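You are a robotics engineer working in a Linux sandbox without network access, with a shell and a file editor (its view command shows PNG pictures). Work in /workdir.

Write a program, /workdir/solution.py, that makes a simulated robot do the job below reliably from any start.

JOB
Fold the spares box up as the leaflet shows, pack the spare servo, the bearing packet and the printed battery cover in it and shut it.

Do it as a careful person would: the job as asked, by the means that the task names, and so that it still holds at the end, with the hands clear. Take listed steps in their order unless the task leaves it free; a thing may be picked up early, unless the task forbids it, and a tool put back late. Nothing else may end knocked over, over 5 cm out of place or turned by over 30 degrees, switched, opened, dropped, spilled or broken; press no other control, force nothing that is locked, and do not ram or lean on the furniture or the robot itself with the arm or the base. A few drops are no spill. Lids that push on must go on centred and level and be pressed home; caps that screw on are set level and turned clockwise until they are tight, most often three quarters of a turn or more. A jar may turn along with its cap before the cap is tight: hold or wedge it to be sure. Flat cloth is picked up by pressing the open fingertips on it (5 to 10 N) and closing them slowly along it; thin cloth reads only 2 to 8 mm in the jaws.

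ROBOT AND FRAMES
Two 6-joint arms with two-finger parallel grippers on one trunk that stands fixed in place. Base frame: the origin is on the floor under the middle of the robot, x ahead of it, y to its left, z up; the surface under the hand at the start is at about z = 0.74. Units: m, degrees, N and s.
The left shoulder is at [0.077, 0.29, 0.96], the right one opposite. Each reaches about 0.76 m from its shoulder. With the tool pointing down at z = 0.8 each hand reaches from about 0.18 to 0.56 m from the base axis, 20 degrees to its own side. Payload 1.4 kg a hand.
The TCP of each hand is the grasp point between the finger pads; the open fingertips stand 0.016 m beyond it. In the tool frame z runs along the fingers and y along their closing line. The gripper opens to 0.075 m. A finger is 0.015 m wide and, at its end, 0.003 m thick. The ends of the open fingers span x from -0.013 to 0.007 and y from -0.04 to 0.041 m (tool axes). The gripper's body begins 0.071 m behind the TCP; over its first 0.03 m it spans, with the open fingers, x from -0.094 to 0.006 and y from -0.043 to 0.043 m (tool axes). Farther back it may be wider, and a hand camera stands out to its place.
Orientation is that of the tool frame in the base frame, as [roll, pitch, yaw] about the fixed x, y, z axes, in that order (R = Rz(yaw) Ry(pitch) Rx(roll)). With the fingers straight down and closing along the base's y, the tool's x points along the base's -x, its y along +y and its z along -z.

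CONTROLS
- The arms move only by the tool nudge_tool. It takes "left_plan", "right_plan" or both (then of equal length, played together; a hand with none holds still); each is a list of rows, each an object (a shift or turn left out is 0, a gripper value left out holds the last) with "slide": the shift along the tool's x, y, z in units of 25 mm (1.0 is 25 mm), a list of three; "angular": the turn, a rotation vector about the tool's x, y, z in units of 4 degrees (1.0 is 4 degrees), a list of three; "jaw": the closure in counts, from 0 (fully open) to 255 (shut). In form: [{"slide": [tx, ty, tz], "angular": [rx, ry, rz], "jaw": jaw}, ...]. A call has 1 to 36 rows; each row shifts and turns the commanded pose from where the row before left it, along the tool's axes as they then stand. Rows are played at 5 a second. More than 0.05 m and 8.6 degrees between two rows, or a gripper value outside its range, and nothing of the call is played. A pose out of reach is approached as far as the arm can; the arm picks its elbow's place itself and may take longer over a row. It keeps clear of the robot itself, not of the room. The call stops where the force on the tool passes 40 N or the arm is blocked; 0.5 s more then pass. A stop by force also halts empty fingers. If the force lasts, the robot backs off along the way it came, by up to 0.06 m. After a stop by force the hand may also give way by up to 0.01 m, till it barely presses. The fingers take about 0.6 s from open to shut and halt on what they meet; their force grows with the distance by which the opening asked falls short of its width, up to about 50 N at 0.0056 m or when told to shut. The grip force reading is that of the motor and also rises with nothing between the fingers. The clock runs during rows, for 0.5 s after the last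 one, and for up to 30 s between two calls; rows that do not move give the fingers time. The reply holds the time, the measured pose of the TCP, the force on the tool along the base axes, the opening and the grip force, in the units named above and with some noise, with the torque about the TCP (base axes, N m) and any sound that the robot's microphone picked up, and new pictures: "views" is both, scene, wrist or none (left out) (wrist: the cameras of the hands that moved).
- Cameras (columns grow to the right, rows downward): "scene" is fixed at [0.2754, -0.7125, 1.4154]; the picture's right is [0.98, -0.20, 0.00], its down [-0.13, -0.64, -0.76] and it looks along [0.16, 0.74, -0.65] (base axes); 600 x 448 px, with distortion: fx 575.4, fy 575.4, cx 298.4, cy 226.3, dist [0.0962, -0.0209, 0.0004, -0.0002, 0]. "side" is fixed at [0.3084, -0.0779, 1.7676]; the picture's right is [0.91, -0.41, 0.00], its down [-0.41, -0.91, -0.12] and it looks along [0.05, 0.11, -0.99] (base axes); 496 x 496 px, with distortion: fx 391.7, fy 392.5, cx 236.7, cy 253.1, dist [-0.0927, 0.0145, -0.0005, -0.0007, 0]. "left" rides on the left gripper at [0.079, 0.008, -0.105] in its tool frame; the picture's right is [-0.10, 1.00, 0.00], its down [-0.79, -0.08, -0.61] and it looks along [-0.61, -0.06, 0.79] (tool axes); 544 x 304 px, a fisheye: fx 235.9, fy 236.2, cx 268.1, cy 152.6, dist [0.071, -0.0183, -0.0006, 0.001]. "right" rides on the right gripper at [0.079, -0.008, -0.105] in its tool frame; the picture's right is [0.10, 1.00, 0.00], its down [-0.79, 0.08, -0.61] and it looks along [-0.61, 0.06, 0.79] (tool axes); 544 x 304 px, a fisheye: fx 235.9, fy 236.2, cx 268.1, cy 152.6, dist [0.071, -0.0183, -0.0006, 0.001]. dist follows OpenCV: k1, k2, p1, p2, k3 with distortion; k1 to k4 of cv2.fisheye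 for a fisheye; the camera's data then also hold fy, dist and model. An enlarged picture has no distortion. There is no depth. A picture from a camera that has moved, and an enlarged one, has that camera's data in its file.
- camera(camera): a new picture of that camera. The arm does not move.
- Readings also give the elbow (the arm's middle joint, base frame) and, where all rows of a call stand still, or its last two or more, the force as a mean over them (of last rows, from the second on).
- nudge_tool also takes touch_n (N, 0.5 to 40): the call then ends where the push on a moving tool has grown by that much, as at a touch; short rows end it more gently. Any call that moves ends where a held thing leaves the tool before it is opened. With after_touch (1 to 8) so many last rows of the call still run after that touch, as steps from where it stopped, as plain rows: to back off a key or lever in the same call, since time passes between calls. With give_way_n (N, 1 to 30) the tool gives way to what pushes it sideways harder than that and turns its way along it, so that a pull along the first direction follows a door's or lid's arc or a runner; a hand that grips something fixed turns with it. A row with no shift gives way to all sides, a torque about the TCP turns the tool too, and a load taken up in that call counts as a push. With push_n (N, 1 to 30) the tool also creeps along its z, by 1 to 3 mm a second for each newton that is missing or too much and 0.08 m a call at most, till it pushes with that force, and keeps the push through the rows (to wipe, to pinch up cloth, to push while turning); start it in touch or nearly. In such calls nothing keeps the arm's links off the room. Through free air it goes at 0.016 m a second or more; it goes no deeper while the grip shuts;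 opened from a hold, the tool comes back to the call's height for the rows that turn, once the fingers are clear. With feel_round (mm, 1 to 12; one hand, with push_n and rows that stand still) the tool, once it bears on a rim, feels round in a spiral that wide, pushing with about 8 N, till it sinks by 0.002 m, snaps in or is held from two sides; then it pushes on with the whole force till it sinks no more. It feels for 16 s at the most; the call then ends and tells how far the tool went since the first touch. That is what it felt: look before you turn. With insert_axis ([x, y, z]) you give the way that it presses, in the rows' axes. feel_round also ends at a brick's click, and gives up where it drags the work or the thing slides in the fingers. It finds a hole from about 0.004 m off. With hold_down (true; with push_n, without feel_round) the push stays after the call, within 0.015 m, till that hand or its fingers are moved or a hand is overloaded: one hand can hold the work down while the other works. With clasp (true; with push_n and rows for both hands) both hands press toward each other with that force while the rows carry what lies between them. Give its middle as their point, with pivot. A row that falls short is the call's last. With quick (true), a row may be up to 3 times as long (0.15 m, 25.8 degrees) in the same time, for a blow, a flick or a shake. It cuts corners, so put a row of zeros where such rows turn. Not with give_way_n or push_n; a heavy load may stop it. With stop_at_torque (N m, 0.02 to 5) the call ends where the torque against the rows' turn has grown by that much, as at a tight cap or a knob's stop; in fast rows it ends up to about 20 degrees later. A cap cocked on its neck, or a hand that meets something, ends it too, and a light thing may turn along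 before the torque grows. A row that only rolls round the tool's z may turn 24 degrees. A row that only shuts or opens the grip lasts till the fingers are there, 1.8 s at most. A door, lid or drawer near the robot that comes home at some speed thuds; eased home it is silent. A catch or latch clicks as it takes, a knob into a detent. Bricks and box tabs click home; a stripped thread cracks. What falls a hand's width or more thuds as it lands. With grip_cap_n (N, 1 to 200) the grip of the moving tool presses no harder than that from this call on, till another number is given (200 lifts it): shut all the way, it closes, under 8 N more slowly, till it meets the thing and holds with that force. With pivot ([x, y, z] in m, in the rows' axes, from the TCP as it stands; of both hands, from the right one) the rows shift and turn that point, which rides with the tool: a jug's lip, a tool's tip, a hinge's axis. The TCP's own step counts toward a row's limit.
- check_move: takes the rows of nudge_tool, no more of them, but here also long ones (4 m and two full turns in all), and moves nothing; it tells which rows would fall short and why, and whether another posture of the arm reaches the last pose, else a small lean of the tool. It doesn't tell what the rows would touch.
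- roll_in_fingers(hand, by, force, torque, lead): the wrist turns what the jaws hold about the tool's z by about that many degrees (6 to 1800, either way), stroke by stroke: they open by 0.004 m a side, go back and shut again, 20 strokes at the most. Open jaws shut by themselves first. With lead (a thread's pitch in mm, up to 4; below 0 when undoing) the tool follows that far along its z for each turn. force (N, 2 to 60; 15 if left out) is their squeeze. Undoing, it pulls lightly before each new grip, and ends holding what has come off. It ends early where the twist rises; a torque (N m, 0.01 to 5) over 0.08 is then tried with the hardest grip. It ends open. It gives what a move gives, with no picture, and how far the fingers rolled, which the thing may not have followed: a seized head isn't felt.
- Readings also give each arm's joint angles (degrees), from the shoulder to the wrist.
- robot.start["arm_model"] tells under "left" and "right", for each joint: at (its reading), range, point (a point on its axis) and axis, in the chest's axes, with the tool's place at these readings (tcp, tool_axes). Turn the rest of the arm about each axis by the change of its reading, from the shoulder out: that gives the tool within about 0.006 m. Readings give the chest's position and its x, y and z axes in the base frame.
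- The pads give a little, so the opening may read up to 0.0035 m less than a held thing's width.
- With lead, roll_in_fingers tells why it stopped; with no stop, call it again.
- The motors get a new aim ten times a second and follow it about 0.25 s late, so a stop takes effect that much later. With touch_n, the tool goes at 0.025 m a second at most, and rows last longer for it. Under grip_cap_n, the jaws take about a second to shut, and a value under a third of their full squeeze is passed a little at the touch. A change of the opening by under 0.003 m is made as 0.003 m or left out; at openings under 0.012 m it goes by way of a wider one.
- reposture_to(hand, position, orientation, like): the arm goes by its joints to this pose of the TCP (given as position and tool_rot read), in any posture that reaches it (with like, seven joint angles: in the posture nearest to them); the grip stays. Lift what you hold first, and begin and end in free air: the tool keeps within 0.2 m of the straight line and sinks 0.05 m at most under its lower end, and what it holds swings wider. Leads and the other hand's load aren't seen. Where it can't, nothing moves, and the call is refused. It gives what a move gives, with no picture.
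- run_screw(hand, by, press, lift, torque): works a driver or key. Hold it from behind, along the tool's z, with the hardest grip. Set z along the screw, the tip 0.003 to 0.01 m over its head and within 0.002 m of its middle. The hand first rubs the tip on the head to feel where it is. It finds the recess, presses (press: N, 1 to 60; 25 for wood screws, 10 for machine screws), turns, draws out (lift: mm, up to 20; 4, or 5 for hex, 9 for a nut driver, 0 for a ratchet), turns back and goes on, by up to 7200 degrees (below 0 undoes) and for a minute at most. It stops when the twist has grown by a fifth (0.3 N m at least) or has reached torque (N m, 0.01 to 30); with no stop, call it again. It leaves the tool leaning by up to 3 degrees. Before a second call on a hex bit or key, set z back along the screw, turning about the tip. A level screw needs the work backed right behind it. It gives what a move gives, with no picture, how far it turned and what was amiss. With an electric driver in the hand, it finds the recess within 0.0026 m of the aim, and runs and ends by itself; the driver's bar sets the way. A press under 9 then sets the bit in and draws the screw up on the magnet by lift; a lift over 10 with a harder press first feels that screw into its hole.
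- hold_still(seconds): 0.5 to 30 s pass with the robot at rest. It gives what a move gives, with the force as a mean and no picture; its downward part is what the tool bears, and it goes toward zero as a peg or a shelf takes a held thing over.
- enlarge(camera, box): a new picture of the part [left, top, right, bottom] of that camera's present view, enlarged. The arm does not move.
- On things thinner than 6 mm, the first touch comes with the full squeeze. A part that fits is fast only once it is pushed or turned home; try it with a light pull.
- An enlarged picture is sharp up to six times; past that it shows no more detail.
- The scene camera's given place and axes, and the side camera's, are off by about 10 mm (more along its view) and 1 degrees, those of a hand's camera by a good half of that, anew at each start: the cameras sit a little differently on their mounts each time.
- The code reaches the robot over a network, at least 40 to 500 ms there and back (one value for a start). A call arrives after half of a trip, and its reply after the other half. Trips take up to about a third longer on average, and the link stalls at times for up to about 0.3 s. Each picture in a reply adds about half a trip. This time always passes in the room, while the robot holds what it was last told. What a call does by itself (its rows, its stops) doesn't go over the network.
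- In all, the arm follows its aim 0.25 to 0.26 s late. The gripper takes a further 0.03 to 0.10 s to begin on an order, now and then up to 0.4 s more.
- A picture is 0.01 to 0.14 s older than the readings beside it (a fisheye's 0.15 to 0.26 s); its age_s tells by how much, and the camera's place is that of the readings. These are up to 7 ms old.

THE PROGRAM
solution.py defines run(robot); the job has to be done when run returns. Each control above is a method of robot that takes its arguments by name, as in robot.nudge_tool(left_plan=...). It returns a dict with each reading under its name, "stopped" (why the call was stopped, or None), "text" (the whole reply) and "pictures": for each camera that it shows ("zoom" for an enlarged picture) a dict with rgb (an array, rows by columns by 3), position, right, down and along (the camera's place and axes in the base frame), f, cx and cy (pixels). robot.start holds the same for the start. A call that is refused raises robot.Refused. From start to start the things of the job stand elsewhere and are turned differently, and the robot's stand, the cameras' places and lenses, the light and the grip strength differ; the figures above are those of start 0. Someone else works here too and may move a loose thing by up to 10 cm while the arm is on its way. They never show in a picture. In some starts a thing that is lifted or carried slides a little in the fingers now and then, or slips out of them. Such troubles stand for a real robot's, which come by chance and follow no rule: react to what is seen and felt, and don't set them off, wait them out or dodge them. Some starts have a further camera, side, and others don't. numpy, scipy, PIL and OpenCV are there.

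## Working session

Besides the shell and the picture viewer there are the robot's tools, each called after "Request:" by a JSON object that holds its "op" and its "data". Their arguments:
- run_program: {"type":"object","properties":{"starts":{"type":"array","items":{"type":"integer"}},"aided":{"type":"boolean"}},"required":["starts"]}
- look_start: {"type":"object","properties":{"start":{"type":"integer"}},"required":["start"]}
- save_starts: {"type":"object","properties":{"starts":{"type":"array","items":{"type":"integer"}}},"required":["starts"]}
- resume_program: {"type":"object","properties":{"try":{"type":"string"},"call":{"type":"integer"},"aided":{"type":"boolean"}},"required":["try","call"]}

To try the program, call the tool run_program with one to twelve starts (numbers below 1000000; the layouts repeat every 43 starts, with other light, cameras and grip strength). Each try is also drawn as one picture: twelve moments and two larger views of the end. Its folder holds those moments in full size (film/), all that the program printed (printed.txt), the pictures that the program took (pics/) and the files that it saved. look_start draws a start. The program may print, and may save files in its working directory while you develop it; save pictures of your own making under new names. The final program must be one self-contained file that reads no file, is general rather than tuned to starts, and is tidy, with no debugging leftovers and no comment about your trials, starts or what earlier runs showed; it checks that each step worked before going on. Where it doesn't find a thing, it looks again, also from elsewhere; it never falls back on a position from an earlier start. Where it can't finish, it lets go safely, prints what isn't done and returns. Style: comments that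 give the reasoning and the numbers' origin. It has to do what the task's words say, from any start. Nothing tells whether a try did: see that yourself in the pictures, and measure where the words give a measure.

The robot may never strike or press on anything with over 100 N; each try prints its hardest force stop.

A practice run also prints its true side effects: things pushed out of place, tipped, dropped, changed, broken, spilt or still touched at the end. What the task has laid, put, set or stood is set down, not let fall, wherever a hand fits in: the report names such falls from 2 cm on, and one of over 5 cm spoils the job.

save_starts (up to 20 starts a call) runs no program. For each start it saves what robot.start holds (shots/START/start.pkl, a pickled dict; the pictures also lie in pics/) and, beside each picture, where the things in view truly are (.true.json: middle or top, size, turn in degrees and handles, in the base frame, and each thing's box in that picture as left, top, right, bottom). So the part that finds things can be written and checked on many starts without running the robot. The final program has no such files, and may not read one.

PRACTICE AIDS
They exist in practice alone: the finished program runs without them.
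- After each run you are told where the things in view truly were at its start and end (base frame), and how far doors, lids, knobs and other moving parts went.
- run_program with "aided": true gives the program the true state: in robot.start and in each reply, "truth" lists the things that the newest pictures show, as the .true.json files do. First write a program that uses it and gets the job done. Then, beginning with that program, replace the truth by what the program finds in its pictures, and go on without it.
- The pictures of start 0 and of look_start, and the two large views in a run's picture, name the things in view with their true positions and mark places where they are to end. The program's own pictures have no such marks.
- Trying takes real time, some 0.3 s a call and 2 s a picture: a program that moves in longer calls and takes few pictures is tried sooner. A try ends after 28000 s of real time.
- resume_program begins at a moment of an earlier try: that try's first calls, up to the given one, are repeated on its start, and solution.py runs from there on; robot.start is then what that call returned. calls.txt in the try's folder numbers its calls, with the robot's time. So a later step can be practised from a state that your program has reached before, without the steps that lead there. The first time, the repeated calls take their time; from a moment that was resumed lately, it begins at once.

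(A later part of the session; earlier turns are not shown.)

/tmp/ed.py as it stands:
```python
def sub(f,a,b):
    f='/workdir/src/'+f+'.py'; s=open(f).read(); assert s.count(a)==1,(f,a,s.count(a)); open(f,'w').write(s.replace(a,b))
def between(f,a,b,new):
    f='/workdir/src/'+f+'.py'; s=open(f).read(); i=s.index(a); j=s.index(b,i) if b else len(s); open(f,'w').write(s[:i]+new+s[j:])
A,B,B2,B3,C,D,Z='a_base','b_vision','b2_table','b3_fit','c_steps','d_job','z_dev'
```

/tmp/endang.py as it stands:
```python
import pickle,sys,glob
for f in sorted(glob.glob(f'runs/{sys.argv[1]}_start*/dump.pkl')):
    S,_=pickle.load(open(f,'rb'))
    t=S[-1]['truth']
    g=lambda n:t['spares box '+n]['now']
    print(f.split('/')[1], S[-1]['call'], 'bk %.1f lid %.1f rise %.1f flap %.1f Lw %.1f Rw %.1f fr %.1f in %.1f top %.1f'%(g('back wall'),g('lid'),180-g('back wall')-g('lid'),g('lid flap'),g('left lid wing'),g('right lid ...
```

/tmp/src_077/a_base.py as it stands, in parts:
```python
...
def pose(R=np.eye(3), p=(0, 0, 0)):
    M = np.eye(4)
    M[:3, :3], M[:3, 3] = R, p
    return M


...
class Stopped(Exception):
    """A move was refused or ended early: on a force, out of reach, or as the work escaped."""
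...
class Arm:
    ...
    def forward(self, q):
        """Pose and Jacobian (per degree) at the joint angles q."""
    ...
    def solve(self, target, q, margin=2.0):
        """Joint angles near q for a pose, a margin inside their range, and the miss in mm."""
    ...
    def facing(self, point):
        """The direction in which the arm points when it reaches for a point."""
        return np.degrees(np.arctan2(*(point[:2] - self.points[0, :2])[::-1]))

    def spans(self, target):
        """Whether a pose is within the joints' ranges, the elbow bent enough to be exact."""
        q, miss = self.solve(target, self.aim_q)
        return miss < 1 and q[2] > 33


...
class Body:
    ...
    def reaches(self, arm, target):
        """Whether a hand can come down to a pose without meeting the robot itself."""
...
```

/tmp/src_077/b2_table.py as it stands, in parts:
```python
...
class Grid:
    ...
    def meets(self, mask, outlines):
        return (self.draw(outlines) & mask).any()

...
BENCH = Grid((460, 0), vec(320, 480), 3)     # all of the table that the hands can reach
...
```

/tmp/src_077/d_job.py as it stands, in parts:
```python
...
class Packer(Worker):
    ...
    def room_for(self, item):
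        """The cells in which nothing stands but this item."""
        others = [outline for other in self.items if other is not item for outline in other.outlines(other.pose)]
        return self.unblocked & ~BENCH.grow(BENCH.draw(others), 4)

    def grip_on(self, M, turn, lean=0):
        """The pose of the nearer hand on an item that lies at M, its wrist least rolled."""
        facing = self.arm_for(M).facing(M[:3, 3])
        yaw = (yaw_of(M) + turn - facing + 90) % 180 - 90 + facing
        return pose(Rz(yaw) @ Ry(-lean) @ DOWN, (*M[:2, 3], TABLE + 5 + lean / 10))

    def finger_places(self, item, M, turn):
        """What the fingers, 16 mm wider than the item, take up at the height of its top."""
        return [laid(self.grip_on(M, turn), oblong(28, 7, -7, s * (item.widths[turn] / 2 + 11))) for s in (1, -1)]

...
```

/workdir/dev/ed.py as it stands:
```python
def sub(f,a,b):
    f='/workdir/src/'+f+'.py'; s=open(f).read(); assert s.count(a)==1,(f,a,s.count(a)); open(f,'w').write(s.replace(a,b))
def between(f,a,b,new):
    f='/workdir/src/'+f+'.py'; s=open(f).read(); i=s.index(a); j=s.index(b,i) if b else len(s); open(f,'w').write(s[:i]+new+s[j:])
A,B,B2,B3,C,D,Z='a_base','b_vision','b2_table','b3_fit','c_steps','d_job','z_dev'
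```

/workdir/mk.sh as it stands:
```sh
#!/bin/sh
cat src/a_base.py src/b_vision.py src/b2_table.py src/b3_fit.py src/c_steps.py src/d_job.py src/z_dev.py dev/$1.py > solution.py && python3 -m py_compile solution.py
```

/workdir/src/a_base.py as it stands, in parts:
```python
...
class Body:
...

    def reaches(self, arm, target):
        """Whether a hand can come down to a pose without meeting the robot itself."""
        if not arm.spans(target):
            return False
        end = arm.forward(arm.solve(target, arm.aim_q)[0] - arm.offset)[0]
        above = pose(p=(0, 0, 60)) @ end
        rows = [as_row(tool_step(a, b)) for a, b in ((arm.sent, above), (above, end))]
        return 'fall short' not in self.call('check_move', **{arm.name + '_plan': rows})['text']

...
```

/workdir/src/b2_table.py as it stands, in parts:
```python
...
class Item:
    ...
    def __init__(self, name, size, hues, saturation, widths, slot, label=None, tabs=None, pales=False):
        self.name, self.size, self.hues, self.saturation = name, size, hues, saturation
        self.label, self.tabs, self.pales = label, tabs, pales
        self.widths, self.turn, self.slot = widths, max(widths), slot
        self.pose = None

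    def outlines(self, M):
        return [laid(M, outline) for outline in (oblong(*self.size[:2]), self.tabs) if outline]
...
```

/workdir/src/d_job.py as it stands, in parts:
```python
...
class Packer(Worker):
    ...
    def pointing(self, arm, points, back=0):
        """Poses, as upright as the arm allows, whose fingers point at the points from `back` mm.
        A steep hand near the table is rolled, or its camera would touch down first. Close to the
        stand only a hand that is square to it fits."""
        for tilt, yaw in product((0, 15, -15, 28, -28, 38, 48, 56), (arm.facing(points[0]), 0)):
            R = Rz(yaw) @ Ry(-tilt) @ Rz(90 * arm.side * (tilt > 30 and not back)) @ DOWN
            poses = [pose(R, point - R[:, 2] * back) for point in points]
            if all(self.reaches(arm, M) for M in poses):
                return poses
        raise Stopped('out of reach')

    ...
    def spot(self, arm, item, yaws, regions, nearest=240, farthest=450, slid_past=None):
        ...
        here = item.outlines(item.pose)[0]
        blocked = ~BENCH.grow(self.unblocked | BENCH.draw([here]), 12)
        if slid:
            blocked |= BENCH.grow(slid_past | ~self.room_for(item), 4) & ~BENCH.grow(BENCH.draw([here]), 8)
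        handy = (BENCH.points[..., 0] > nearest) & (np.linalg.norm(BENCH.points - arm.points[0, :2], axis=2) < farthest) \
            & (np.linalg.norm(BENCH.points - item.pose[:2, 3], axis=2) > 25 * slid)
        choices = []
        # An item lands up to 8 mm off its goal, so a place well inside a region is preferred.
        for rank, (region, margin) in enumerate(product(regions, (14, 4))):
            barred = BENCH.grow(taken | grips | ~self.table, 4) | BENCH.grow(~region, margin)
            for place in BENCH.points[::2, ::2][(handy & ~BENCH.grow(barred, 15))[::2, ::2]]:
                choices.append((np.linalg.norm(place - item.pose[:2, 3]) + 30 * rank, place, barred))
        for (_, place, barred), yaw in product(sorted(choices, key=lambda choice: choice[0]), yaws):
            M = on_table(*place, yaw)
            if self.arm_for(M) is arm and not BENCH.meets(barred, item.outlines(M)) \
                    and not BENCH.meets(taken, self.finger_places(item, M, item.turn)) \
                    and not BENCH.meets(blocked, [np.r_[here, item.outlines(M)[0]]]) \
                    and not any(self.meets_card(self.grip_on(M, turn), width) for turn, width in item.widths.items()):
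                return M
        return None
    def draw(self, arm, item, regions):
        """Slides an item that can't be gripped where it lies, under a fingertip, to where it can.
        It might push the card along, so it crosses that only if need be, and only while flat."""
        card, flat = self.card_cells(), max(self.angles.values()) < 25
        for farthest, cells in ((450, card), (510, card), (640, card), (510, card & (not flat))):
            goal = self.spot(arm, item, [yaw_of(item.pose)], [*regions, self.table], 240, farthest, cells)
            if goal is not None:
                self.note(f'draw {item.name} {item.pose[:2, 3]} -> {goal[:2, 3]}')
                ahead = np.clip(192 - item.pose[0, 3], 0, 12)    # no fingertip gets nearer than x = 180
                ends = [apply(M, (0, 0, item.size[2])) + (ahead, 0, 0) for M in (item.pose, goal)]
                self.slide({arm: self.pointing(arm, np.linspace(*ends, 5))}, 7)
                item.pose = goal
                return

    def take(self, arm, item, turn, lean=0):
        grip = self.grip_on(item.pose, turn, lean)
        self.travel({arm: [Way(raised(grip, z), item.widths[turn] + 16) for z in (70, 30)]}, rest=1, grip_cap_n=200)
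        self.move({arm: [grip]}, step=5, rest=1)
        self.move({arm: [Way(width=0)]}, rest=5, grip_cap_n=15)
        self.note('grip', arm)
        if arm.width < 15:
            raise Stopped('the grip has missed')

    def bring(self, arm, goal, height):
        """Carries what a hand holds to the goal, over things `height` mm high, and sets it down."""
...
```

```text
truly, at the start (base frame, m): spares box middle [0.372, 0.059, 0.741], turned -99.0 degrees; spare servo middle [0.259, 0.244, 0.75], turned 55.0 degrees; spares box inside top [0.373, 0.058, 0.742], turned -99.0 degrees; bearing packet middle [0.526, 0.23, 0.749], turned -135.0 degrees; printed battery cover middle [0.232, -0.157, 0.749], turned -47.0 degrees; spares box left front ear middle [0.301, 0.184, 0.741], turned to -0.0 degrees (shut 90.0, open 0.0); spares box right front ear middle [0.267, -0.039, 0.741], turned to -0.0 degrees (shut 90.0, open 0.0); spares box left side middle [0.389, 0.17, 0.741], turned to -0.0 degrees (shut 90.0, open 0.0); spares box right side middle [0.355, -0.053, 0.741], turned to -0.0 degrees (shut 90.0, open 0.0); white tray middle [0.365, 0.405, 0.758], turned -90.0 degrees; spares box front wall middle [0.284, 0.072, 0.741], turned to -0.0 degrees (shut 90.0, open 0.0); spares box wall top middle [0.255, 0.077, 0.741], turned to -0.0 degrees (shut 90.0, open 0.0); spares box inner wall middle [0.226, 0.081, 0.741], turned to -0.0 degrees (shut 90.0, open 0.0); spares box right back ear middle [0.442, -0.067, 0.741], turned to 0.0 degrees (shut 90.0, open 0.0); spares box left back ear middle [0.477, 0.156, 0.741], turned to 0.0 degrees (shut 90.0, open 0.0); spares box back wall middle [0.46, 0.045, 0.741], turned to -0.0 degrees (shut 90.0, open 0.0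)
truly, at the end (base frame, m): spares box middle [0.39, 0.022, 0.741], turned -90.0 degrees; spare servo middle [0.392, 0.073, 0.752], turned -1.0 degrees; bearing packet middle [0.395, 0.026, 0.751], turned -180.0 degrees; printed battery cover middle [0.399, -0.024, 0.751], turned -91.0 degrees; red plug middle [0.335, -0.262, 0.746], turned -90.0 degrees; orange plug middle [0.245, -0.262, 0.746], turned -90.0 degrees; blue plug middle [0.29, -0.382, 0.746], turned -90.0 degrees; white tray middle [0.365, 0.405, 0.758], turned -90.0 degrees; yellow plug middle [0.2, -0.382, 0.746], turned -90.0 degrees; spares box left lid wing middle [0.393, 0.104, 0.774], turned to 91.8 degrees (shut 90.0, open 0.0); spares box left side middle [0.39, 0.107, 0.768], turned to 91.3 degrees (shut 90.0, open 0.0); spares box left front ear middle [0.33, 0.078, 0.767], turned to 89.6 degrees (shut 90.0, open 0.0); spares box right side middle [0.391, -0.064, 0.768], turned to 89.4 degrees (shut 90.0, open 0.0); spares box right lid wing middle [0.393, -0.059, 0.774], turned to 95.5 degrees (shut 90.0, open 0.0); spares box right front ear middle [0.331, -0.035, 0.768], turned to 89.6 degrees (shut 90.0, open 0.0); spares box wall top middle [0.33, 0.022, 0.795], turned to 87.1 degrees (shut 90.0, open 0.0)
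truly, parts that move: spares box left front ear turns from 90 (shut) to 0 (open) degrees: -0 at the start, -71.1 to 162.6 on the way, 89.6 at the end; spares box right front ear turns from 90 (shut) to 0 (open) degrees: -0 at the start, -65.5 to 163.3 on the way, 89.6 at the end; spares box left side turns from 90 (shut) to 0 (open) degrees: -0 at the start, -0 to 162.6 on the way, 91.3 at the end; spares box right side turns from 90 (shut) to 0 (open) degrees: -0 at the start, -0 to 161 on the way, 89.4 at the end; spares box front wall turns from 90 (shut) to 0 (open) degrees: -0 at the start, -0.4 to 90.5 on the way, 89.5 at the end; spares box wall top turns from 90 (shut) to 0 (open) degrees: -0 at the start, -0 to 102 on the way, 87.1 at the end; spares box inner wall turns from 90 (shut) to 0 (open) degrees: -0 at the start, -0 to 108.1 on the way, 92.1 at the end; spares box right back ear turns from 90 (shut) to 0 (open) degrees: 0 at the start, -65.4 to 172 on the way, 89.7 at the end

start 26: the program ran to its end; ended at 1016 s after 424 calls; force stops 0; side effects: none; picture: runs/077_start26/film.png
truly, at the start (base frame, m): spares box middle [0.381, -0.048, 0.741], turned -68.0 degrees; spare servo middle [0.299, 0.151, 0.75], turned -165.0 degrees; spares box inside top [0.382, -0.048, 0.742], turned -68.0 degrees; bearing packet middle [0.474, 0.145, 0.75], turned -100.0 degrees; printed battery cover middle [0.323, -0.282, 0.749], turned 94.0 degrees; spares box right front ear middle [0.341, -0.186, 0.741], turned to -0.0 degrees (shut 90.0, open 0.0); spares box right side middle [0.423, -0.153, 0.741], turned to -0.0 degrees (shut 90.0, open 0.0); spares box front wall middle [0.298, -0.082, 0.741], turned to -0.0 degrees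 (shut 90.0, open 0.0); black strap reel middle [0.35, 0.5, 0.755], turned -90.0 degrees; spares box wall top middle [0.271, -0.093, 0.741], turned to -0.0 degrees (shut 90.0, open 0.0); spares box right back ear middle [0.505, -0.119, 0.741], turned to 0.0 degrees (shut 90.0, open 0.0); spares box inner wall middle [0.244, -0.103, 0.741], turned to -0.0 degrees (shut 90.0, open 0.0); red plug middle [0.385, -0.362, 0.746], turned -90.0 degrees; orange plug middle [0.295, -0.362, 0.746], turned -90.0 degrees; spares box back wall middle [0.464, -0.014, 0.741], turned to -0.0 degrees (shut 90.0, open 0.0); red strap reel middle [0.47, 0.49, 0.755], turned -90.0 degrees
truly, at the end (base frame, m): spares box middle [0.369, 0.001, 0.741], turned -93.0 degrees; spare servo middle [0.376, 0.049, 0.752], turned 174.0 degrees; spares box inside top [0.37, 0.001, 0.742], turned -93.0 degrees; bearing packet middle [0.37, 0.004, 0.751], turned -3.0 degrees; printed battery cover middle [0.371, -0.047, 0.751], turned 87.0 degrees; orange plug middle [0.295, -0.362, 0.746], turned -90.0 degrees; white tray middle [0.415, 0.305, 0.758], turned -90.0 degrees; red plug middle [0.385, -0.362, 0.746], turned -90.0 degrees; spares box right side middle [0.364, -0.084, 0.768], turned to 91.2 degrees (shut 90.0, open 0.0); spares box right lid wing middle [0.368, -0.08, 0.772], turned to 94.9 degrees (shut 90.0, open 0.0); spares box left side middle [0.374, 0.086, 0.768], turned to 91.2 degrees (shut 90.0, open 0.0); spares box left lid wing middle [0.377, 0.081, 0.772], turned to 95.0 degrees (shut 90.0, open 0.0); spares box left front ear middle [0.313, 0.06, 0.767], turned to 89.6 degrees (shut 90.0, open 0.0); spares box right front ear middle [0.306, -0.052, 0.767], turned to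 89.6 degrees (shut 90.0, open 0.0); yellow plug middle [0.25, -0.482, 0.746], turned -90.0 degrees; blue plug middle [0.34, -0.482, 0.746], turned -90.0 degrees
truly, parts that move: spares box right front ear turns from 90 (shut) to 0 (open) degrees: -0 at the start, -73.4 to 162.5 on the way, 89.6 at the end; spares box right side turns from 90 (shut) to 0 (open) degrees: -0 at the start, -0 to 163.6 on the way, 91.2 at the end; spares box front wall turns from 90 (shut) to 0 (open) degrees: -0 at the start, -0.3 to 90.4 on the way, 89.5 at the end; spares box wall top turns from 90 (shut) to 0 (open) degrees: -0 at the start, -0 to 97.6 on the way, 88.3 at the end; spares box right back ear turns from 90 (shut) to 0 (open) degrees: 0 at the start, -78.2 to 172.1 on the way, 89.6 at the end; spares box inner wall turns from 90 (shut) to 0 (open) degrees: -0 at the start, -0 to 107.8 on the way, 90.9 at the end; spares box back wall turns from 90 (shut) to 0 (open) degrees: -0 at the start, -1.8 to 90.5 on the way, 87.9 at the end; spares box left front ear turns from 90 (shut) to 0 (open) degrees: -0 at the start, -72.9 to 163.9 on the way, 89.6 at the end

start 27: the program ran to its end; ended at 998 s after 388 calls; force stops 0; side effects: none; picture: runs/077_start27/film.png
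truly, at the start (base frame, m): spares box middle [0.366, 0.069, 0.741], turned -63.0 degrees; spare servo middle [0.3, 0.234, 0.75], turned 54.0 degrees; spares box inside top [0.367, 0.07, 0.742], turned -63.0 degrees; bearing packet middle [0.375, 0.256, 0.75], turned 86.0 degrees; printed battery cover middle [0.475, -0.153, 0.749], turned 53.0 degrees; spares box left back ear middle [0.393, 0.21, 0.741], turned to -0.0 degrees (shut 90.0, open 0.0); spares box left side middle [0.314, 0.17, 0.741], turned to -0.0 degrees (shut 90.0, open 0.0); spares box left lid wing middle [0.477, 0.242, 0.741], turned to 0.0 degrees (shut 90.0, open 0.0); spares box right front ear middle [0.338, -0.072, 0.741], turned to -0.0 degrees (shut 90.0, open 0.0); spares box inner wall middle [0.235, 0.002, 0.741], turned to -0.0 degrees (shut 90.0, open 0.0); spares box wall top middle [0.26, 0.015, 0.741], turned to -0.0 degrees (shut 90.0, open 0.0); spares box front wall middle [0.286, 0.028, 0.741], turned to -0.0 degrees (shut 90.0, open 0.0); white tray middle [0.415, 0.405, 0.758], turned -90.0 degrees; spares box back wall middle [0.445, 0.11, 0.741], turned to 0.0 degrees (shut 90.0, open 0.0); spares box left front ear middle [0.235, 0.129, 0.741], turned to 0.0 degrees (shut 90.0, open 0.0); spares box right side middle [0.418, -0.031, 0.741], turned to -0.0 degrees (shut 90.0, open 0.0)
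truly, at the end (base frame, m): spares box middle [0.384, -0.001, 0.741], turned -94.0 degrees; spare servo middle [0.392, 0.047, 0.752], turned -5.0 degrees; bearing packet middle [0.386, -0.001, 0.751], turned 176.0 degrees; printed battery cover middle [0.386, -0.046, 0.751], turned 86.0 degrees; orange plug middle [0.295, -0.262, 0.746], turned -90.0 degrees; red plug middle [0.385, -0.262, 0.746], turned -90.0 degrees; yellow plug middle [0.25, -0.382, 0.746], turned -90.0 degrees; blue plug middle [0.34, -0.382, 0.746], turned -90.0 degrees; white tray middle [0.415, 0.405, 0.758], turned -90.0 degrees; spares box right side middle [0.378, -0.086, 0.768], turned to 90.8 degrees (shut 90.0, open 0.0); spares box right lid wing middle [0.382, -0.082, 0.772], turned to 95.2 degrees (shut 90.0, open 0.0); spares box left side middle [0.391, 0.084, 0.768], turned to 91.3 degrees (shut 90.0, open 0.0); spares box left lid wing middle [0.393, 0.079, 0.772], turned to 95.1 degrees (shut 90.0, open 0.0); spares box left front ear middle [0.329, 0.059, 0.767], turned to 89.6 degrees (shut 90.0, open 0.0); spares box wall top middle [0.324, 0.003, 0.795], turned to 86.6 degrees (shut 90.0, open 0.0); spares box front wall middle [0.322, 0.004, 0.768], turned to 89.5 degrees (shut 90.0, open 0.0)
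truly, parts that move: spares box left back ear turns from 90 (shut) to 0 (open) degrees: -0 at the start, -75.1 to 172.1 on the way, 91 at the end; spares box left side turns from 90 (shut) to 0 (open) degrees: -0 at the start, -0 to 163.2 on the way, 91.3 at the end; spares box left lid wing turns from 90 (shut) to 0 (open) degrees: 0 at the start, 0 to 172 on the way, 95.1 at the end; spares box right front ear turns from 90 (shut) to 0 (open) degrees: -0 at the start, -72.2 to 163 on the way, 89.6 at the end; spares box inner wall turns from 90 (shut) to 0 (open) degrees: -0 at the start, -0 to 107.9 on the way, 92.7 at the end; spares box wall top turns from 90 (shut) to 0 (open) degrees: -0 at the start, -0 to 88.1 on the way, 86.6 at the end; spares box front wall turns from 90 (shut) to 0 (open) degrees: -0 at the start, -0.5 to 90.5 on the way, 89.5 at the end; spares box back wall turns from 90 (shut) to 0 (open) degrees: 0 at the start, -1.8 to 90.5 on the way, 88 at the end

start 28: the program ran to its end; ended at 1205 s after 409 calls; force stops 0; side effects: none; picture: runs/077_start28/film.png
truly, at the start (base frame, m): spares box middle [0.493, 0.107, 0.741], turned -81.0 degrees; spare servo middle [0.446, 0.292, 0.75], turned 35.0 degrees; spares box inside top [0.494, 0.108, 0.742], turned -81.0 degrees; bearing packet middle [0.544, 0.305, 0.749], turned -94.0 degrees; printed battery cover middle [0.458, -0.137, 0.749], turned -108.0 degrees; spares box left front ear middle [0.387, 0.205, 0.741], turned to -0.0 degrees (shut 90.0, open 0.0); spares box inner wall middle [0.347, 0.084, 0.741], turned to -0.0 degrees (shut 90.0, open 0.0); spares box wall top middle [0.376, 0.089, 0.741], turned to -0.0 degrees (shut 90.0,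 open 0.0); spares box right front ear middle [0.423, -0.018, 0.741], turned to -0.0 degrees (shut 90.0, open 0.0); spares box left side middle [0.475, 0.219, 0.741], turned to -0.0 degrees (shut 90.0, open 0.0); spares box front wall middle [0.405, 0.093, 0.741], turned to -0.0 degrees (shut 90.0, open 0.0); orange plug middle [0.395, -0.212, 0.746], turned -90.0 degrees; spares box right side middle [0.511, -0.004, 0.741], turned to -0.0 degrees (shut 90.0, open 0.0); spares box left back ear middle [0.563, 0.233, 0.741], turned to 0.0 degrees (shut 90.0, open 0.0); white tray middle [0.515, 0.455, 0.758], turned -90.0 degrees; red plug middle [0.485, -0.212, 0.746], turned -90.0 degrees
truly, at the end (base frame, m): spares box middle [0.385, 0.002, 0.741], turned -90.0 degrees; spare servo middle [0.389, 0.049, 0.752], turned -1.0 degrees; bearing packet middle [0.382, 0.002, 0.751], turned 180.0 degrees; printed battery cover middle [0.389, -0.042, 0.751], turned -90.0 degrees; yellow plug middle [0.35, -0.332, 0.746], turned -90.0 degrees; orange plug middle [0.395, -0.212, 0.746], turned -90.0 degrees; blue plug middle [0.44, -0.332, 0.746], turned -90.0 degrees; spares box left side middle [0.385, 0.087, 0.768], turned to 90.7 degrees (shut 90.0, open 0.0); spares box left lid wing middle [0.389, 0.082, 0.772], turned to 95.9 degrees (shut 90.0, open 0.0); spares box right side middle [0.384, -0.084, 0.768], turned to 90.5 degrees (shut 90.0, open 0.0); spares box left front ear middle [0.325, 0.058, 0.767], turned to 89.6 degrees (shut 90.0, open 0.0); spares box right lid wing middle [0.388, -0.079, 0.772], turned to 96.1 degrees (shut 90.0, open 0.0); red plug middle [0.485, -0.212, 0.746], turned -90.0 degrees; spares box wall top middle [0.325, 0.002, 0.795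], turned to 87.7 degrees (shut 90.0, open 0.0); spares box left back ear middle [0.445, 0.058, 0.767], turned to 89.6 degrees (shut 90.0, open 0.0); spares box right back ear middle [0.444, -0.056, 0.767], turned to 89.5 degrees (shut 90.0, open 0.0)
truly, parts that move: spares box left front ear turns from 90 (shut) to 0 (open) degrees: -0 at the start, -72.3 to 162.6 on the way, 89.6 at the end; spares box inner wall turns from 90 (shut) to 0 (open) degrees: -0 at the start, -0 to 108.1 on the way, 91.5 at the end; spares box wall top turns from 90 (shut) to 0 (open) degrees: -0 at the start, -0 to 95.6 on the way, 87.7 at the end; spares box right front ear turns from 90 (shut) to 0 (open) degrees: -0 at the start, -72.2 to 162.9 on the way, 89.6 at the end; spares box left side turns from 90 (shut) to 0 (open) degrees: -0 at the start, -0 to 163 on the way, 90.7 at the end; spares box front wall turns from 90 (shut) to 0 (open) degrees: -0 at the start, -0.2 to 90.5 on the way, 89.5 at the end; spares box right side turns from 90 (shut) to 0 (open) degrees: -0 at the start, -0 to 163.1 on the way, 90.5 at the end; spares box left back ear turns from 90 (shut) to 0 (open) degrees: 0 at the start, -75.6 to 172.1 on the way, 89.6 at the end

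start 29: the program ran to its end; ended at 940 s after 395 calls; force stops 0; side effects: none; picture: runs/077_start29/film.png
truly, at the start (base frame, m): spares box middle [0.382, -0.037, 0.741], turned -91.0 degrees; spare servo middle [0.231, 0.135, 0.75], turned -177.0 degrees; spares box inside top [0.384, -0.037, 0.742], turned -91.0 degrees; bearing packet middle [0.428, 0.151, 0.749], turned 48.0 degrees; printed battery cover middle [0.459, -0.239, 0.749], turned -90.0 degrees; spares box right front ear middle [0.292, -0.148, 0.741], turned to -0.0 degrees (shut 90.0, open 0.0); spares box right side middle [0.381, -0.15, 0.741], turned to -0.0 degrees (shut 90.0, open 0.0); spares box front wall middle [0.293, -0.035, 0.741], turned to -0.0 degrees (shut 90.0, open 0.0); spares box wall top middle [0.264, -0.035, 0.741], turned to -0.0 degrees (shut 90.0, open 0.0); spares box left side middle [0.384, 0.076, 0.741], turned to -0.0 degrees (shut 90.0, open 0.0); spares box inner wall middle [0.235, -0.034, 0.741], turned to -0.0 degrees (shut 90.0, open 0.0); spares box left front ear middle [0.295, 0.077, 0.741], turned to -0.0 degrees (shut 90.0, open 0.0); spares box right back ear middle [0.469, -0.151, 0.741], turned to 0.0 degrees (shut 90.0, open 0.0); spares box left back ear middle [0.473, 0.074, 0.741], turned to 0.0 degrees (shut 90.0, open 0.0); white tray middle [0.415, 0.355, 0.758], turned -90.0 degrees; orange plug middle [0.295, -0.312, 0.746], turned -90.0 degrees
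truly, at the end (base frame, m): spares box middle [0.381, -0.001, 0.741], turned -89.0 degrees; spare servo middle [0.387, 0.048, 0.752], turned 178.0 degrees; spares box inside top [0.382, -0.001, 0.742], turned -89.0 degrees; bearing packet middle [0.384, -0.001, 0.751], turned 1.0 degrees; printed battery cover middle [0.388, -0.045, 0.751], turned -89.0 degrees; orange plug middle [0.295, -0.312, 0.746], turned -90.0 degrees; red plug middle [0.385, -0.312, 0.746], turned -90.0 degrees; white tray middle [0.415, 0.355, 0.758], turned -90.0 degrees; yellow plug middle [0.25, -0.432, 0.746], turned -90.0 degrees; blue plug middle [0.34, -0.432, 0.746], turned -90.0 degrees; spares box left side middle [0.38, 0.085, 0.768], turned to 90.1 degrees (shut 90.0, open 0.0); spares box left lid wing middle [0.383, 0.08, 0.772], turned to 94.4 degrees (shut 90.0, open 0.0); spares box left front ear middle [0.321, 0.056, 0.768], turned to 89.6 degrees (shut 90.0, open 0.0); spares box right side middle [0.382, -0.086, 0.768], turned to 90.2 degrees (shut 90.0, open 0.0); spares box right lid wing middle [0.385, -0.081, 0.772], turned to 94.6 degrees (shut 90.0, open 0.0); spares box right front ear middle [0.322, -0.058, 0.768], turned to 89.6 degrees (shut 90.0, open 0.0)
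truly, parts that move: spares box right front ear turns from 90 (shut) to 0 (open) degrees: -0 at the start, -73 to 162.9 on the way, 89.6 at the end; spares box right side turns from 90 (shut) to 0 (open) degrees: -0 at the start, -0 to 163.2 on the way, 90.2 at the end; spares box front wall turns from 90 (shut) to 0 (open) degrees: -0 at the start, -0.3 to 90.5 on the way, 89.5 at the end; spares box wall top turns from 90 (shut) to 0 (open) degrees: -0 at the start, -0 to 101.3 on the way, 86.9 at the end; spares box left side turns from 90 (shut) to 0 (open) degrees: -0 at the start, -0 to 162.9 on the way, 90.1 at the end; spares box inner wall turns from 90 (shut) to 0 (open) degrees: -0 at the start, -0 to 108.4 on the way, 92.3 at the end; spares box left front ear turns from 90 (shut) to 0 (open) degrees: -0 at the start, -72 to 162.5 on the way, 89.6 at the end; spares box right back ear turns from 90 (shut) to 0 (open) degrees: 0 at the start, -77 to 172.1 on the way, 89.5 at the end

start 30: the program ran to its end; ended at 973 s after 431 calls; force stops 0; side effects: none; picture: runs/077_start30/film.png
truly, at the start (base frame, m): spares box middle [0.364, -0.091, 0.741], turned -93.0 degrees; spare servo middle [0.229, 0.113, 0.75], turned -180.0 degrees; spares box inside top [0.366, -0.091, 0.742], turned -93.0 degrees; bearing packet middle [0.379, 0.147, 0.749], turned -104.0 degrees; printed battery cover middle [0.254, -0.275, 0.749], turned 64.0 degrees; spares box right side middle [0.36, -0.204, 0.741], turned to -0.0 degrees (shut 90.0, open 0.0); spares box right front ear middle [0.271, -0.2, 0.741], turned to -0.0 degrees (shut 90.0, open 0.0); spares box right back ear middle [0.448, -0.208, 0.741], turned to 0.0 degrees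 (shut 90.0, open 0.0); spares box left front ear middle [0.28, 0.025, 0.741], turned to -0.0 degrees (shut 90.0, open 0.0); red plug middle [0.335, -0.362, 0.746], turned -90.0 degrees; spares box front wall middle [0.275, -0.087, 0.741], turned to -0.0 degrees (shut 90.0, open 0.0); spares box left side middle [0.369, 0.022, 0.741], turned to -0.0 degrees (shut 90.0, open 0.0); spares box wall top middle [0.246, -0.086, 0.741], turned to -0.0 degrees (shut 90.0, open 0.0); orange plug middle [0.245, -0.362, 0.746], turned -90.0 degrees; spares box back wall middle [0.454, -0.095, 0.741], turned to -0.0 degrees (shut 90.0, open 0.0); spares box inner wall middle [0.217, -0.085, 0.741], turned to -0.0 degrees (shut 90.0, open 0.0)
truly, at the end (base frame, m): spares box middle [0.392, -0.012, 0.741], turned -88.0 degrees; spare servo middle [0.229, 0.113, 0.75], turned -180.0 degrees; spares box inside top [0.393, -0.012, 0.742], turned -88.0 degrees; bearing packet middle [0.38, 0.151, 0.749], turned 3.0 degrees; printed battery cover middle [0.254, -0.275, 0.749], turned 64.0 degrees; white tray middle [0.365, 0.305, 0.758], turned -90.0 degrees; red plug middle [0.335, -0.362, 0.746], turned -90.0 degrees; orange plug middle [0.245, -0.362, 0.746], turned -90.0 degrees; spares box right side middle [0.395, -0.098, 0.768], turned to 90.7 degrees (shut 90.0, open 0.0); spares box right front ear middle [0.334, -0.071, 0.767], turned to 89.6 degrees (shut 90.0, open 0.0); spares box left side middle [0.388, 0.073, 0.768], turned to 91.3 degrees (shut 90.0, open 0.0); black strap reel middle [0.3, 0.5, 0.755], turned -90.0 degrees; blue plug middle [0.29, -0.482, 0.746], turned -90.0 degrees; spares box wall top middle [0.332, -0.015, 0.795], turned to 87.7 degrees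 (shut 90.0, open 0.0); spares box left front ear middle [0.33, 0.041, 0.767], turned to 89.6 degrees (shut 90.0, open 0.0); spares box right back ear middle [0.454, -0.067, 0.767], turned to 89.5 degrees (shut 90.0, open 0.0)
truly, parts that move: spares box right side turns from 90 (shut) to 0 (open) degrees: -0 at the start, -0 to 162.7 on the way, 90.7 at the end; spares box right front ear turns from 90 (shut) to 0 (open) degrees: -0 at the start, -71.8 to 162.3 on the way, 89.6 at the end; spares box right back ear turns from 90 (shut) to 0 (open) degrees: 0 at the start, -74.1 to 172.1 on the way, 89.5 at the end; spares box left front ear turns from 90 (shut) to 0 (open) degrees: -0 at the start, -65.5 to 161.5 on the way, 89.6 at the end; spares box front wall turns from 90 (shut) to 0 (open) degrees: -0 at the start, -0.2 to 90.5 on the way, 89.5 at the end; spares box left side turns from 90 (shut) to 0 (open) degrees: -0 at the start, -0 to 161.3 on the way, 91.3 at the end; spares box wall top turns from 90 (shut) to 0 (open) degrees: -0 at the start, -0 to 99.9 on the way, 87.7 at the end; spares box back wall turns from 90 (shut) to 0 (open) degrees: -0 at the start, -1.8 to 83.8 on the way, 30 at the end
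```

```bash
cd /workdir; python3 /tmp/endang.py 077 | cut -c1-110; ./lp 0 077 | grep -vE "REACH|click|^==|^real|left the tool|DONE" | cut -c1-200; sed -n '/== open/,$p' runs/077_start30/log.txt | ./sq
```

```text
077_start19 485 bk 87.9 lid 93.0 rise -0.9 flap 86.9 Lw 95.2 Rw 95.4 fr 89.5 in 92.5 top 86.7 fresh
077_start20 532 bk 87.9 lid 94.7 rise -2.6 flap 85.2 Lw 94.6 Rw 94.4 fr 89.5 in 91.6 top 87.6 fresh
077_start21 434 bk 87.9 lid 94.5 rise -2.4 flap 85.4 Lw 94.1 Rw 94.5 fr 89.5 in 91.6 top 87.6 fresh
077_start22 399 bk 87.9 lid 95.0 rise -2.9 flap 84.9 Lw 95.1 Rw 95.0 fr 89.5 in 92.6 top 86.7 fresh
077_start23 488 bk 87.8 lid 92.9 rise -0.7 flap 87.0 Lw 94.0 Rw 95.2 fr 89.5 in 92.3 top 87.0 fresh
077_start24 507 bk 87.9 lid 93.2 rise -1.1 flap 86.7 Lw 94.0 Rw 94.8 fr 89.5 in 92.3 top 86.9 fresh
077_start25 380 bk 88.0 lid 92.7 rise -0.7 flap 87.2 Lw 91.8 Rw 95.5 fr 89.5 in 92.1 top 87.1 fresh
077_start26 423 bk 87.9 lid 94.3 rise -2.2 flap 85.6 Lw 95.0 Rw 94.9 fr 89.5 in 90.9 top 88.3 fresh
077_start27 387 bk 88.0 lid 94.8 rise -2.8 flap 85.1 Lw 95.1 Rw 95.2 fr 89.5 in 92.7 top 86.6 fresh
077_start28 408 bk 87.9 lid 95.1 rise -3.0 flap 84.8 Lw 95.9 Rw 96.1 fr 89.5 in 91.5 top 87.7 fresh
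077_start29 394 bk 87.9 lid 94.7 rise -2.6 flap 85.2 Lw 94.4 Rw 94.6 fr 89.5 in 92.3 top 86.9 fresh
077_start30 430 bk 30.0 lid -0.2 rise 150.2 flap 50.1 Lw 93.3 Rw 94.3 fr 89.5 in 91.5 top 87.7 stale
# runs/077_start19 10 strokes, 26 looks, cal:22 placed:81 sides:153 ears:239 tipped:248 front:271 flap:325 wings:355 open:372 packed:457 shut:486 
# runs/077_start20 6 strokes, 31 looks, cal:22 placed:110 sides:168 ears:254 tipped:263 front:286 flap:336 wings:366 open:400 packed:504 shut:533 
 BACK OFF ['<lambda>', 'shift'] the grip has missed
# runs/077_start21 9 strokes, 27 looks, cal:22 placed:53 sides:120 ears:206 tipped:215 front:238 flap:269 wings:299 open:337 packed:398 shut:435 
# runs/077_start22 6 strokes, 25 looks, cal:22 placed:66 sides:114 ears:200 tipped:209 front:235 flap:266 wings:296 open:313 packed:371 shut:400 
# runs/077_start23 6 strokes, 26 looks, cal:22 placed:126 sides:207 ears:293 tipped:302 front:325 flap:356 wings:386 open:403 packed:460 shut:489 
 NOTE 46 left hand out of reach, : row 1 (row 1: the arm would meet the robot's body; short by 0.004 m and 3.0 degrees)
 BACK OFF ['both', 'move'] out of reach
 NOTE 73 left hand out of reach, : row 1 (row 1: the arm would meet the robot's body; short by 0.004 m and 3.0 degrees)
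 BACK OFF ['both', 'move'] out of reach
 BACK OFF ['<lambda>', 'shift'] the grip has missed
# runs/077_start24 6 strokes, 28 looks, cal:22 placed:53 sides:93 ears:179 tipped:188 front:214 flap:332 wings:362 open:398 packed:479 shut:508 
# runs/077_start25 6 strokes, 24 looks, cal:22 placed:47 sides:87 ears:181 tipped:190 front:216 flap:247 wings:277 open:294 packed:352 shut:381 
# runs/077_start26 6 strokes, 26 looks, cal:22 placed:57 sides:97 ears:183 tipped:192 front:215 flap:246 wings:276 open:293 packed:395 shut:424 
# runs/077_start27 6 strokes, 23 looks, cal:22 placed:65 sides:105 ears:191 tipped:200 front:223 flap:254 wings:284 open:301 packed:359 shut:388 
# runs/077_start28 6 strokes, 25 looks, cal:22 placed:48 sides:88 ears:174 tipped:183 front:206 flap:237 wings:286 open:322 packed:380 shut:409 
# runs/077_start29 6 strokes, 24 looks, cal:22 placed:63 sides:103 ears:197 tipped:206 front:229 flap:260 wings:290 open:307 packed:366 shut:395 
# runs/077_start30 10 strokes, 25 looks, cal:22 placed:28 sides:119 ears:213 tipped:222 front:245 flap:276 wings:306 open:323 
 NOTE 329 right hand out of reach, : row 6 (row 6: the arm would meet the robot's body; short by 0.004 m and 0.0 degrees)
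 BACK OFF ['take', 'move'] out of reach
 NOTE 347 right hand out of reach, : row 6 (row 6: the arm would meet the robot's body; short by 0.004 m and 0.0 degrees)
 BACK OFF ['take', 'move'] out of reach
 NOTE 365 right hand out of reach, : row 6 (row 6: the arm would meet the robot's body; short by 0.004 m and 0.0 degrees)
 BACK OFF ['take', 'move'] out of reach
 NOTE 383 right hand out of reach, : row 6 (row 6: the arm would meet the robot's body; short by 0.004 m and 0.0 degrees)
 BACK OFF ['take', 'move'] out of reach
 NOTE 401 right hand out of reach, : row 6 (row 6: the arm would meet the robot's body; short by 0.005 m and 0.0 degrees)
 BACK OFF ['take', 'move'] out of reach
 NOTE 419 right hand out of reach, : row 6 (row 6: the arm would meet the robot's body; short by 0.003 m and 0.0 degrees)
 BACK OFF ['take', 'move'] out of reach
FAILED the battery cover is not in the box
== open 323 t=824.7 [0 2 4] [3 0 -1]
326 cover [226 -279] 153 e[-6 1]1
 NOTE 329 right hand out of reach, : row 6 (row 6: the arm would meet the robot's body; short by 0.004 m and 0.0 degrees)
 BACK OFF ['take', 'move'] out of reach
340 LOOK m0.07 bk=30 ;
344 cover [227 -279] 153 e[-6 1]1
 NOTE 347 right hand out of reach, : row 6 (row 6: the arm would meet the robot's body; short by 0.004 m and 0.0 degrees)
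 BACK OFF ['take', 'move'] out of reach
358 LOOK m0.07 bk=30 ;
362 cover [227 -280] 153 e[-5 1]1
 NOTE 365 right hand out of reach, : row 6 (row 6: the arm would meet the robot's body; short by 0.004 m and 0.0 degrees)
 BACK OFF ['take', 'move'] out of reach
376 LOOK m0.08 bk=31 ;
380 cover [227 -279] 153 e[-6 1]1
 NOTE 383 right hand out of reach, : row 6 (row 6: the arm would meet the robot's body; short by 0.004 m and 0.0 degrees)
 BACK OFF ['take', 'move'] out of reach
394 LOOK m0.08 bk=31 ;
398 cover [228 -279] 153 e[-4 1]1
 NOTE 401 right hand out of reach, : row 6 (row 6: the arm would meet the robot's body; short by 0.005 m and 0.0 degrees)
 BACK OFF ['take', 'move'] out of reach
412 LOOK m0.07 bk=31 ;
416 cover [227 -280] 153 e[-5 1]1
 NOTE 419 right hand out of reach, : row 6 (row 6: the arm would meet the robot's body; short by 0.003 m and 0.0 degrees)
 BACK OFF ['take', 'move'] out of reach
430 LOOK m0.08 bk=31 ;
FAILED the battery cover is not in the box
real 1409
```

```bash
cd /workdir && sed -n '/== cal/,/== placed/p' runs/077_start23/log.txt | ./sq 170; sed -n '/== front/,/== flap/p' runs/077_start24/log.txt | ./sq 120 | grep -E "shift|draw|packet|servo|cover"; sed -n '/== cal/,/== placed/p' runs/077_start20/log.txt | ./sq 120 | grep -E "shift|draw|packet|servo|cover|BACK|grip"; grep -B4 -A6 "grip has" runs/077_start20/log.txt | ./sq 120
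```

```text
== cal 22 t=70.9 [-1 -2 -1] [4 0 -1]
24 pressed |L[9 110 -1] w0 F[1 1 14] |R[7 -108 -2] w0 F[-5 -2 10]
25 slid db[-27 -21 -22] |L[13 107 0] lag[-9 8 1] w0 F[-2 3 7] |R[-12 -111 0] lag[14 9 2] w0 F[5 0 6]
27 LOOK m0.03 ;
31 packet [190 108] 122 e[0 -3]1
39 draw bearing packet [190.1 107.9] -> [242 60]
 NOTE 46 left hand out of reach, : row 1 (row 1: the arm would meet the robot's body; short by 0.004 m and 3.0 degrees)
 BACK OFF ['both', 'move'] out of reach
58 packet [190 107] 120 e[-1 -4]-1
66 draw bearing packet [189.8 106.9] -> [242 60]
 NOTE 73 left hand out of reach, : row 1 (row 1: the arm would meet the robot's body; short by 0.004 m and 3.0 degrees)
 BACK OFF ['both', 'move'] out of reach
85 packet [190 107] 122 e[-1 -3]1
93 draw bearing packet [189.9 107.1] -> [242 60]
101 pressed |L[-148 172 16] w0 F[0 0 11]
102 slid db[26 -41 5] |L[-99 167 17] lag[-9 7 1] w0 F[-4 2 7]
106 packet [248 50] 120 e[-1 -4]0
109 packet [248 51] 120 e[-1 -3]0
110 shift bearing packet [248 50.6] -> [344 144] lean 0 db[26 -41 5]
113 grip db[26 -41 5] |L[-104 168 4] w38 F[0 0 3]
117 set down db[26 -41 5] |L[0 253 3] w38 F[0 0 0]
122 packet [344 147] 0 e[-1 -1]0
124 LOOK m0.04 ; db[0 2 0]
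125 LOOK m0.03 ; db[-1 2 0]
== placed 126 t=204.6 [1 0 -1] [2 0 0]
217 servo [377 113] -90 e[-5 1]1
218 shift servo [376.9 113.4] -> [380 114] lean 0
230 servo [377 114] -87 e[-4 2]4
233 servo [377 113] -90 e[-4 0]1
234 shift servo [376.9 112.9] -> [380 114] lean 0
246 servo [376 117] -94 e[-3 1]-1
251 packet [459 99] 94 e[1 -1]0
252 shift bearing packet [459.5 98.9] -> [326 72] lean 0
264 packet [328 74] 0 e[-1 -2]-0
278 servo [375 116] -92 e[-4 0]1
278 draw servo [374.9 115.8] -> [404 96]
290 servo [421 86] -94 e[-4 -1]-1
293 servo [420 87] -93 e[-5 0]-0
294 shift servo [419.8 87.1] -> [254 90] lean 0 db[2 1 -1]
306 servo [258 93] -4 e[-1 -5]-2
25 packet [425 82] 174 e[0 -1]0
26 shift bearing packet [425.3 82.2] -> [428 102] lean 0
29 grip |L[-66 195 2] w38 F[0 0 2]
38 packet [428 102] 0 e[-1 0]-0
50 servo [267 100] -123 e[-1 1]-0
52 shift servo [266.9 99.9] -> [302 96] lean 12
55 grip |L[-89 170 2] lag[1 -2 4] w0 F[0 0 1]
 BACK OFF ['<lambda>', 'shift'] the grip has missed
67 servo [208 110] -119 e[-2 1]-1
71 draw servo [208.2 110 ] -> [242 90]
84 servo [256 75] -120 e[-3 -1]-1
87 servo [257 77] -120 e[-2 1]-1
89 shift servo [257.4 76.7] -> [302 96] lean 12 db[14 -20 2]
92 grip db[14 -20 2] |L[-106 170 2] lag[2 -2 4] w36 F[1 0 0]
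101 servo [301 102] 0 e[2 -3]-0
46 LOOK m0.03 ;
50 servo [267 100] -123 e[-1 1]-0
52 shift servo [266.9 99.9] -> [302 96] lean 12
55 grip |L[-89 170 2] lag[1 -2 4] w0 F[0 0 1]
 BACK OFF ['<lambda>', 'shift'] the grip has missed
67 servo [208 110] -119 e[-2 1]-1
71 draw servo [208.2 110 ] -> [242 90]
79 pressed |L[-149 174 19] w0 F[1 -1 11]
80 slid db[14 -20 2] |L[-101 167 20] lag[-18 14 0] w0 F[-3 2 6]
84 servo [256 75] -120 e[-3 -1]-1
87 servo [257 77] -120 e[-2 1]-1
```

```bash
cd /workdir && sed -n 40,50p runs/077_start23/calls.txt; cat /tmp/t7.py 2>/dev/null | head -40; cat dev/dry.py | head -60
```

```text
40 100.5 s check_move
41 100.8 s check_move
42 101.1 s check_move
43 101.4 s check_move
44 101.7 s check_move
45 102.0 s check_move
46 103.5 s nudge_tool
47 105.2 s nudge_tool
48 106.2 s nudge_tool
49 107.2 s nudge_tool
50 108.2 s nudge_tool
import sys; sys.path.insert(0,'/workdir/dev')
from dry import *
import pickle
d,l,r=pickle.load(open('/workdir/runs/074_start7/ck_cal.pkl','rb'))
j=Dry(); its=list_items(); [i.__dict__.update(e) for i,e in zip(its,d['items'])]
for k in ('box','angles','table','unblocked','needed','line'): setattr(j,k,d[k])
j.items=its; j.reaches=lambda arm,M: arm.spans(M); j.note=lambda *a,**k: print(a[0]); j.park()
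goal=on_table(335,j.line,0)
path = BENCH.grow(BENCH.draw([outline for M in route(j.box, goal) for outline in blank_outlines(M)]), 5)
deck = BENCH.draw([laid(j.box, oblong(250, 170, 105))])
j.draw(j.left,its[1],(~path & ~j.needed, ~path, deck)); print(its[1].pose[:2,3])
"""dry run: IK only. usage: from dry import *"""
import os,pickle,sys
os.chdir('/tmp')
src=''.join(open(f'/workdir/src/{n}.py').read() for n in ('a_base','b_vision','b2_table','b3_fit','c_steps','d_job'))
exec(src,globals())
np.set_printoptions(precision=1,suppress=True,linewidth=200)
_row=Arm.row
def _checked(self,target,wrench,o):
    q,miss=self.solve(target,self.aim_q); self.trace.append((miss,q[2],np.minimum(q-self.range[:,0],self.range[:,1]-q).min(),*target[:3,3])); return _row(self,target,wrench,o)
Arm.row=_checked
class Dry(Job):
    def __init__(s,start=6):
        class Rb: pass
        r=Rb(); r.start=pickle.load(open(f'/workdir/shots/{start}/start.pkl','rb')); Job.__init__(s,r); s.out=[]
        for a in s.arms: a.trace=[]
    def call(s,control,**k):
        for a in s.arms: a.q=a.aim_q.copy(); a.reading=a.forward(a.q)[0]
        s.reply={'stopped':None,'text':''}; return s.reply
    def note(s,tag,*a):
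        for a in s.arms:
            if a.trace:
                t=vec(a.trace); a.trace=[]
                if t[:,0].max()>1 or t[:,1].min()<45 or t[:,2].min()<6: s.out.append(f'{tag[:10]}:{a.name[0]} miss{t[:,0].max():.0f} el{t[:,1].min():.0f} lim{t[:,2].min():.0f}')
    def measure(s,p,d):
        if "lid" in d and len(d)==2: s.k=1-s.__dict__.get("k",0); s.angles["flap"]=45 if s.k else 96
        return True
    def reposture(s,a,M): a.adrift=False
    def snap(s,*a): pass
    def true_angles(s): return {'back':90,'flap':90}
    def true_box(s): return s.box
    def tell(s,tag,*a): s.note(tag)
    def save(s,tag): s.note(tag); s.out.append(f'[{tag}]')
    def view_from(s,places,w=75): s.travel({a:[Way(M,w)] for a,M in places.items()}); s.note('view'); return []
```

```bash
cd /workdir && cat > /tmp/e2.py <<'EOF'
from ed import *
sub(A,'''    def reaches(self, arm, target):
        """Whether a hand can come down to a pose without meeting the robot itself."""
        if not arm.spans(target):
            return False
        end = arm.forward(arm.solve(target, arm.aim_q)[0] - arm.offset)[0]
''','''    def reaches(self, arm, target, margin=9):
        """Whether a hand can come down to a pose without meeting the robot itself. The command,
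        which leads the hand and presses, may lie `margin` mm lower and nearer."""
        if not arm.spans(target):
            return False
        end = pose(p=(-margin, 0, -margin)) @ arm.forward(arm.solve(target, arm.aim_q)[0] - arm.offset)[0]
''')
sub(D,'''        for tilt, yaw in product((0, 15, -15, 28, -28, 38, 48, 56), (arm.facing(points[0]), 0)):''',
'''        for margin, tilt, yaw in product((9, 0), (0, 15, -15, 28, -28, 38, 48, 56), (arm.facing(points[0]), 0)):''')
sub(D,"if all(self.reaches(arm, M) for M in poses):","if all(self.reaches(arm, M, margin) for M in poses):")
sub(D,'''        return not BENCH.meets(~self.room_for(item), self.finger_places(item, item.pose, turn)) \\
''','''        return item.misses < 2 and not BENCH.meets(~self.room_for(item), self.finger_places(item, item.pose, turn)) \\
''')
sub(D,'''                item.pose = goal
                return

    def take(self, arm, item, turn, lean=0):
        grip = self.grip_on(item.pose, turn, lean)
''','''                item.pose, item.misses = goal, 0
                return

    def take(self, arm, item, turn, lean=0):
        grip = self.grip_on(item.pose, turn, lean)
        item.misses += 1
''')
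sub(D,'''            raise Stopped('the grip has missed')
''','''            raise Stopped('the grip has missed')
        item.misses = 0
''')
sub(B2,"        self.pose = None\n","        self.pose = None\n        self.misses = 0                  # grips that have failed where it now lies\n")
sub(D,'''        for rank, (region, margin) in enumerate(product(regions, (14, 4))):''','''        for (rank, region), (margin, detour) in product(enumerate(regions), ((14, 0), (4, 80))):''')
sub(D,"np.linalg.norm(place - item.pose[:2, 3]) + 30 * rank","np.linalg.norm(place - item.pose[:2, 3]) + 60 * rank + detour")
EOF
cd /tmp && python3 e2.py; cd /workdir; grep -n "misses" src/*.py; ./mk.sh x17 && rm -rf /tmp/src_078 && cp -r src /tmp/src_078
```

```text
src/b2_table.py:78:        self.misses = 0                  # grips that have failed where it now lies
src/b_vision.py:239:def edge_misses(picture, box, angles, edges):
src/b_vision.py:252:        x = least_squares(lambda x: np.r_[edge_misses(picture, twist(x) @ first, {}, edges),
src/b_vision.py:255:    misses = np.abs(edge_misses(picture, twist(x) @ first, {}, edges))
src/b_vision.py:256:    return box @ inv(twist(x) @ first) if np.percentile(misses, 75) < 0.6 else None
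src/b_vision.py:292:    def view_misses(x):
src/b_vision.py:299:    def misses(x):
src/b_vision.py:305:        return np.r_[view_misses(x).ravel(), np.ravel(fingers) / 0.5, prior, x[-3:] / 100]
src/b_vision.py:309:    x = least_squares(misses, np.zeros(12 * len(arms) + 3), loss='soft_l1').x
src/b_vision.py:315:    return blank, np.sum(np.abs(view_misses(x)).max(1) < 4) / len(pictures)
src/d_job.py:36:        return item.misses < 2 and not BENCH.meets(~self.room_for(item), self.finger_places(item, item.pose, turn)) \
src/d_job.py:112:                item.pose, item.misses = goal, 0
src/d_job.py:117:        item.misses += 1
src/d_job.py:124:        item.misses = 0
```

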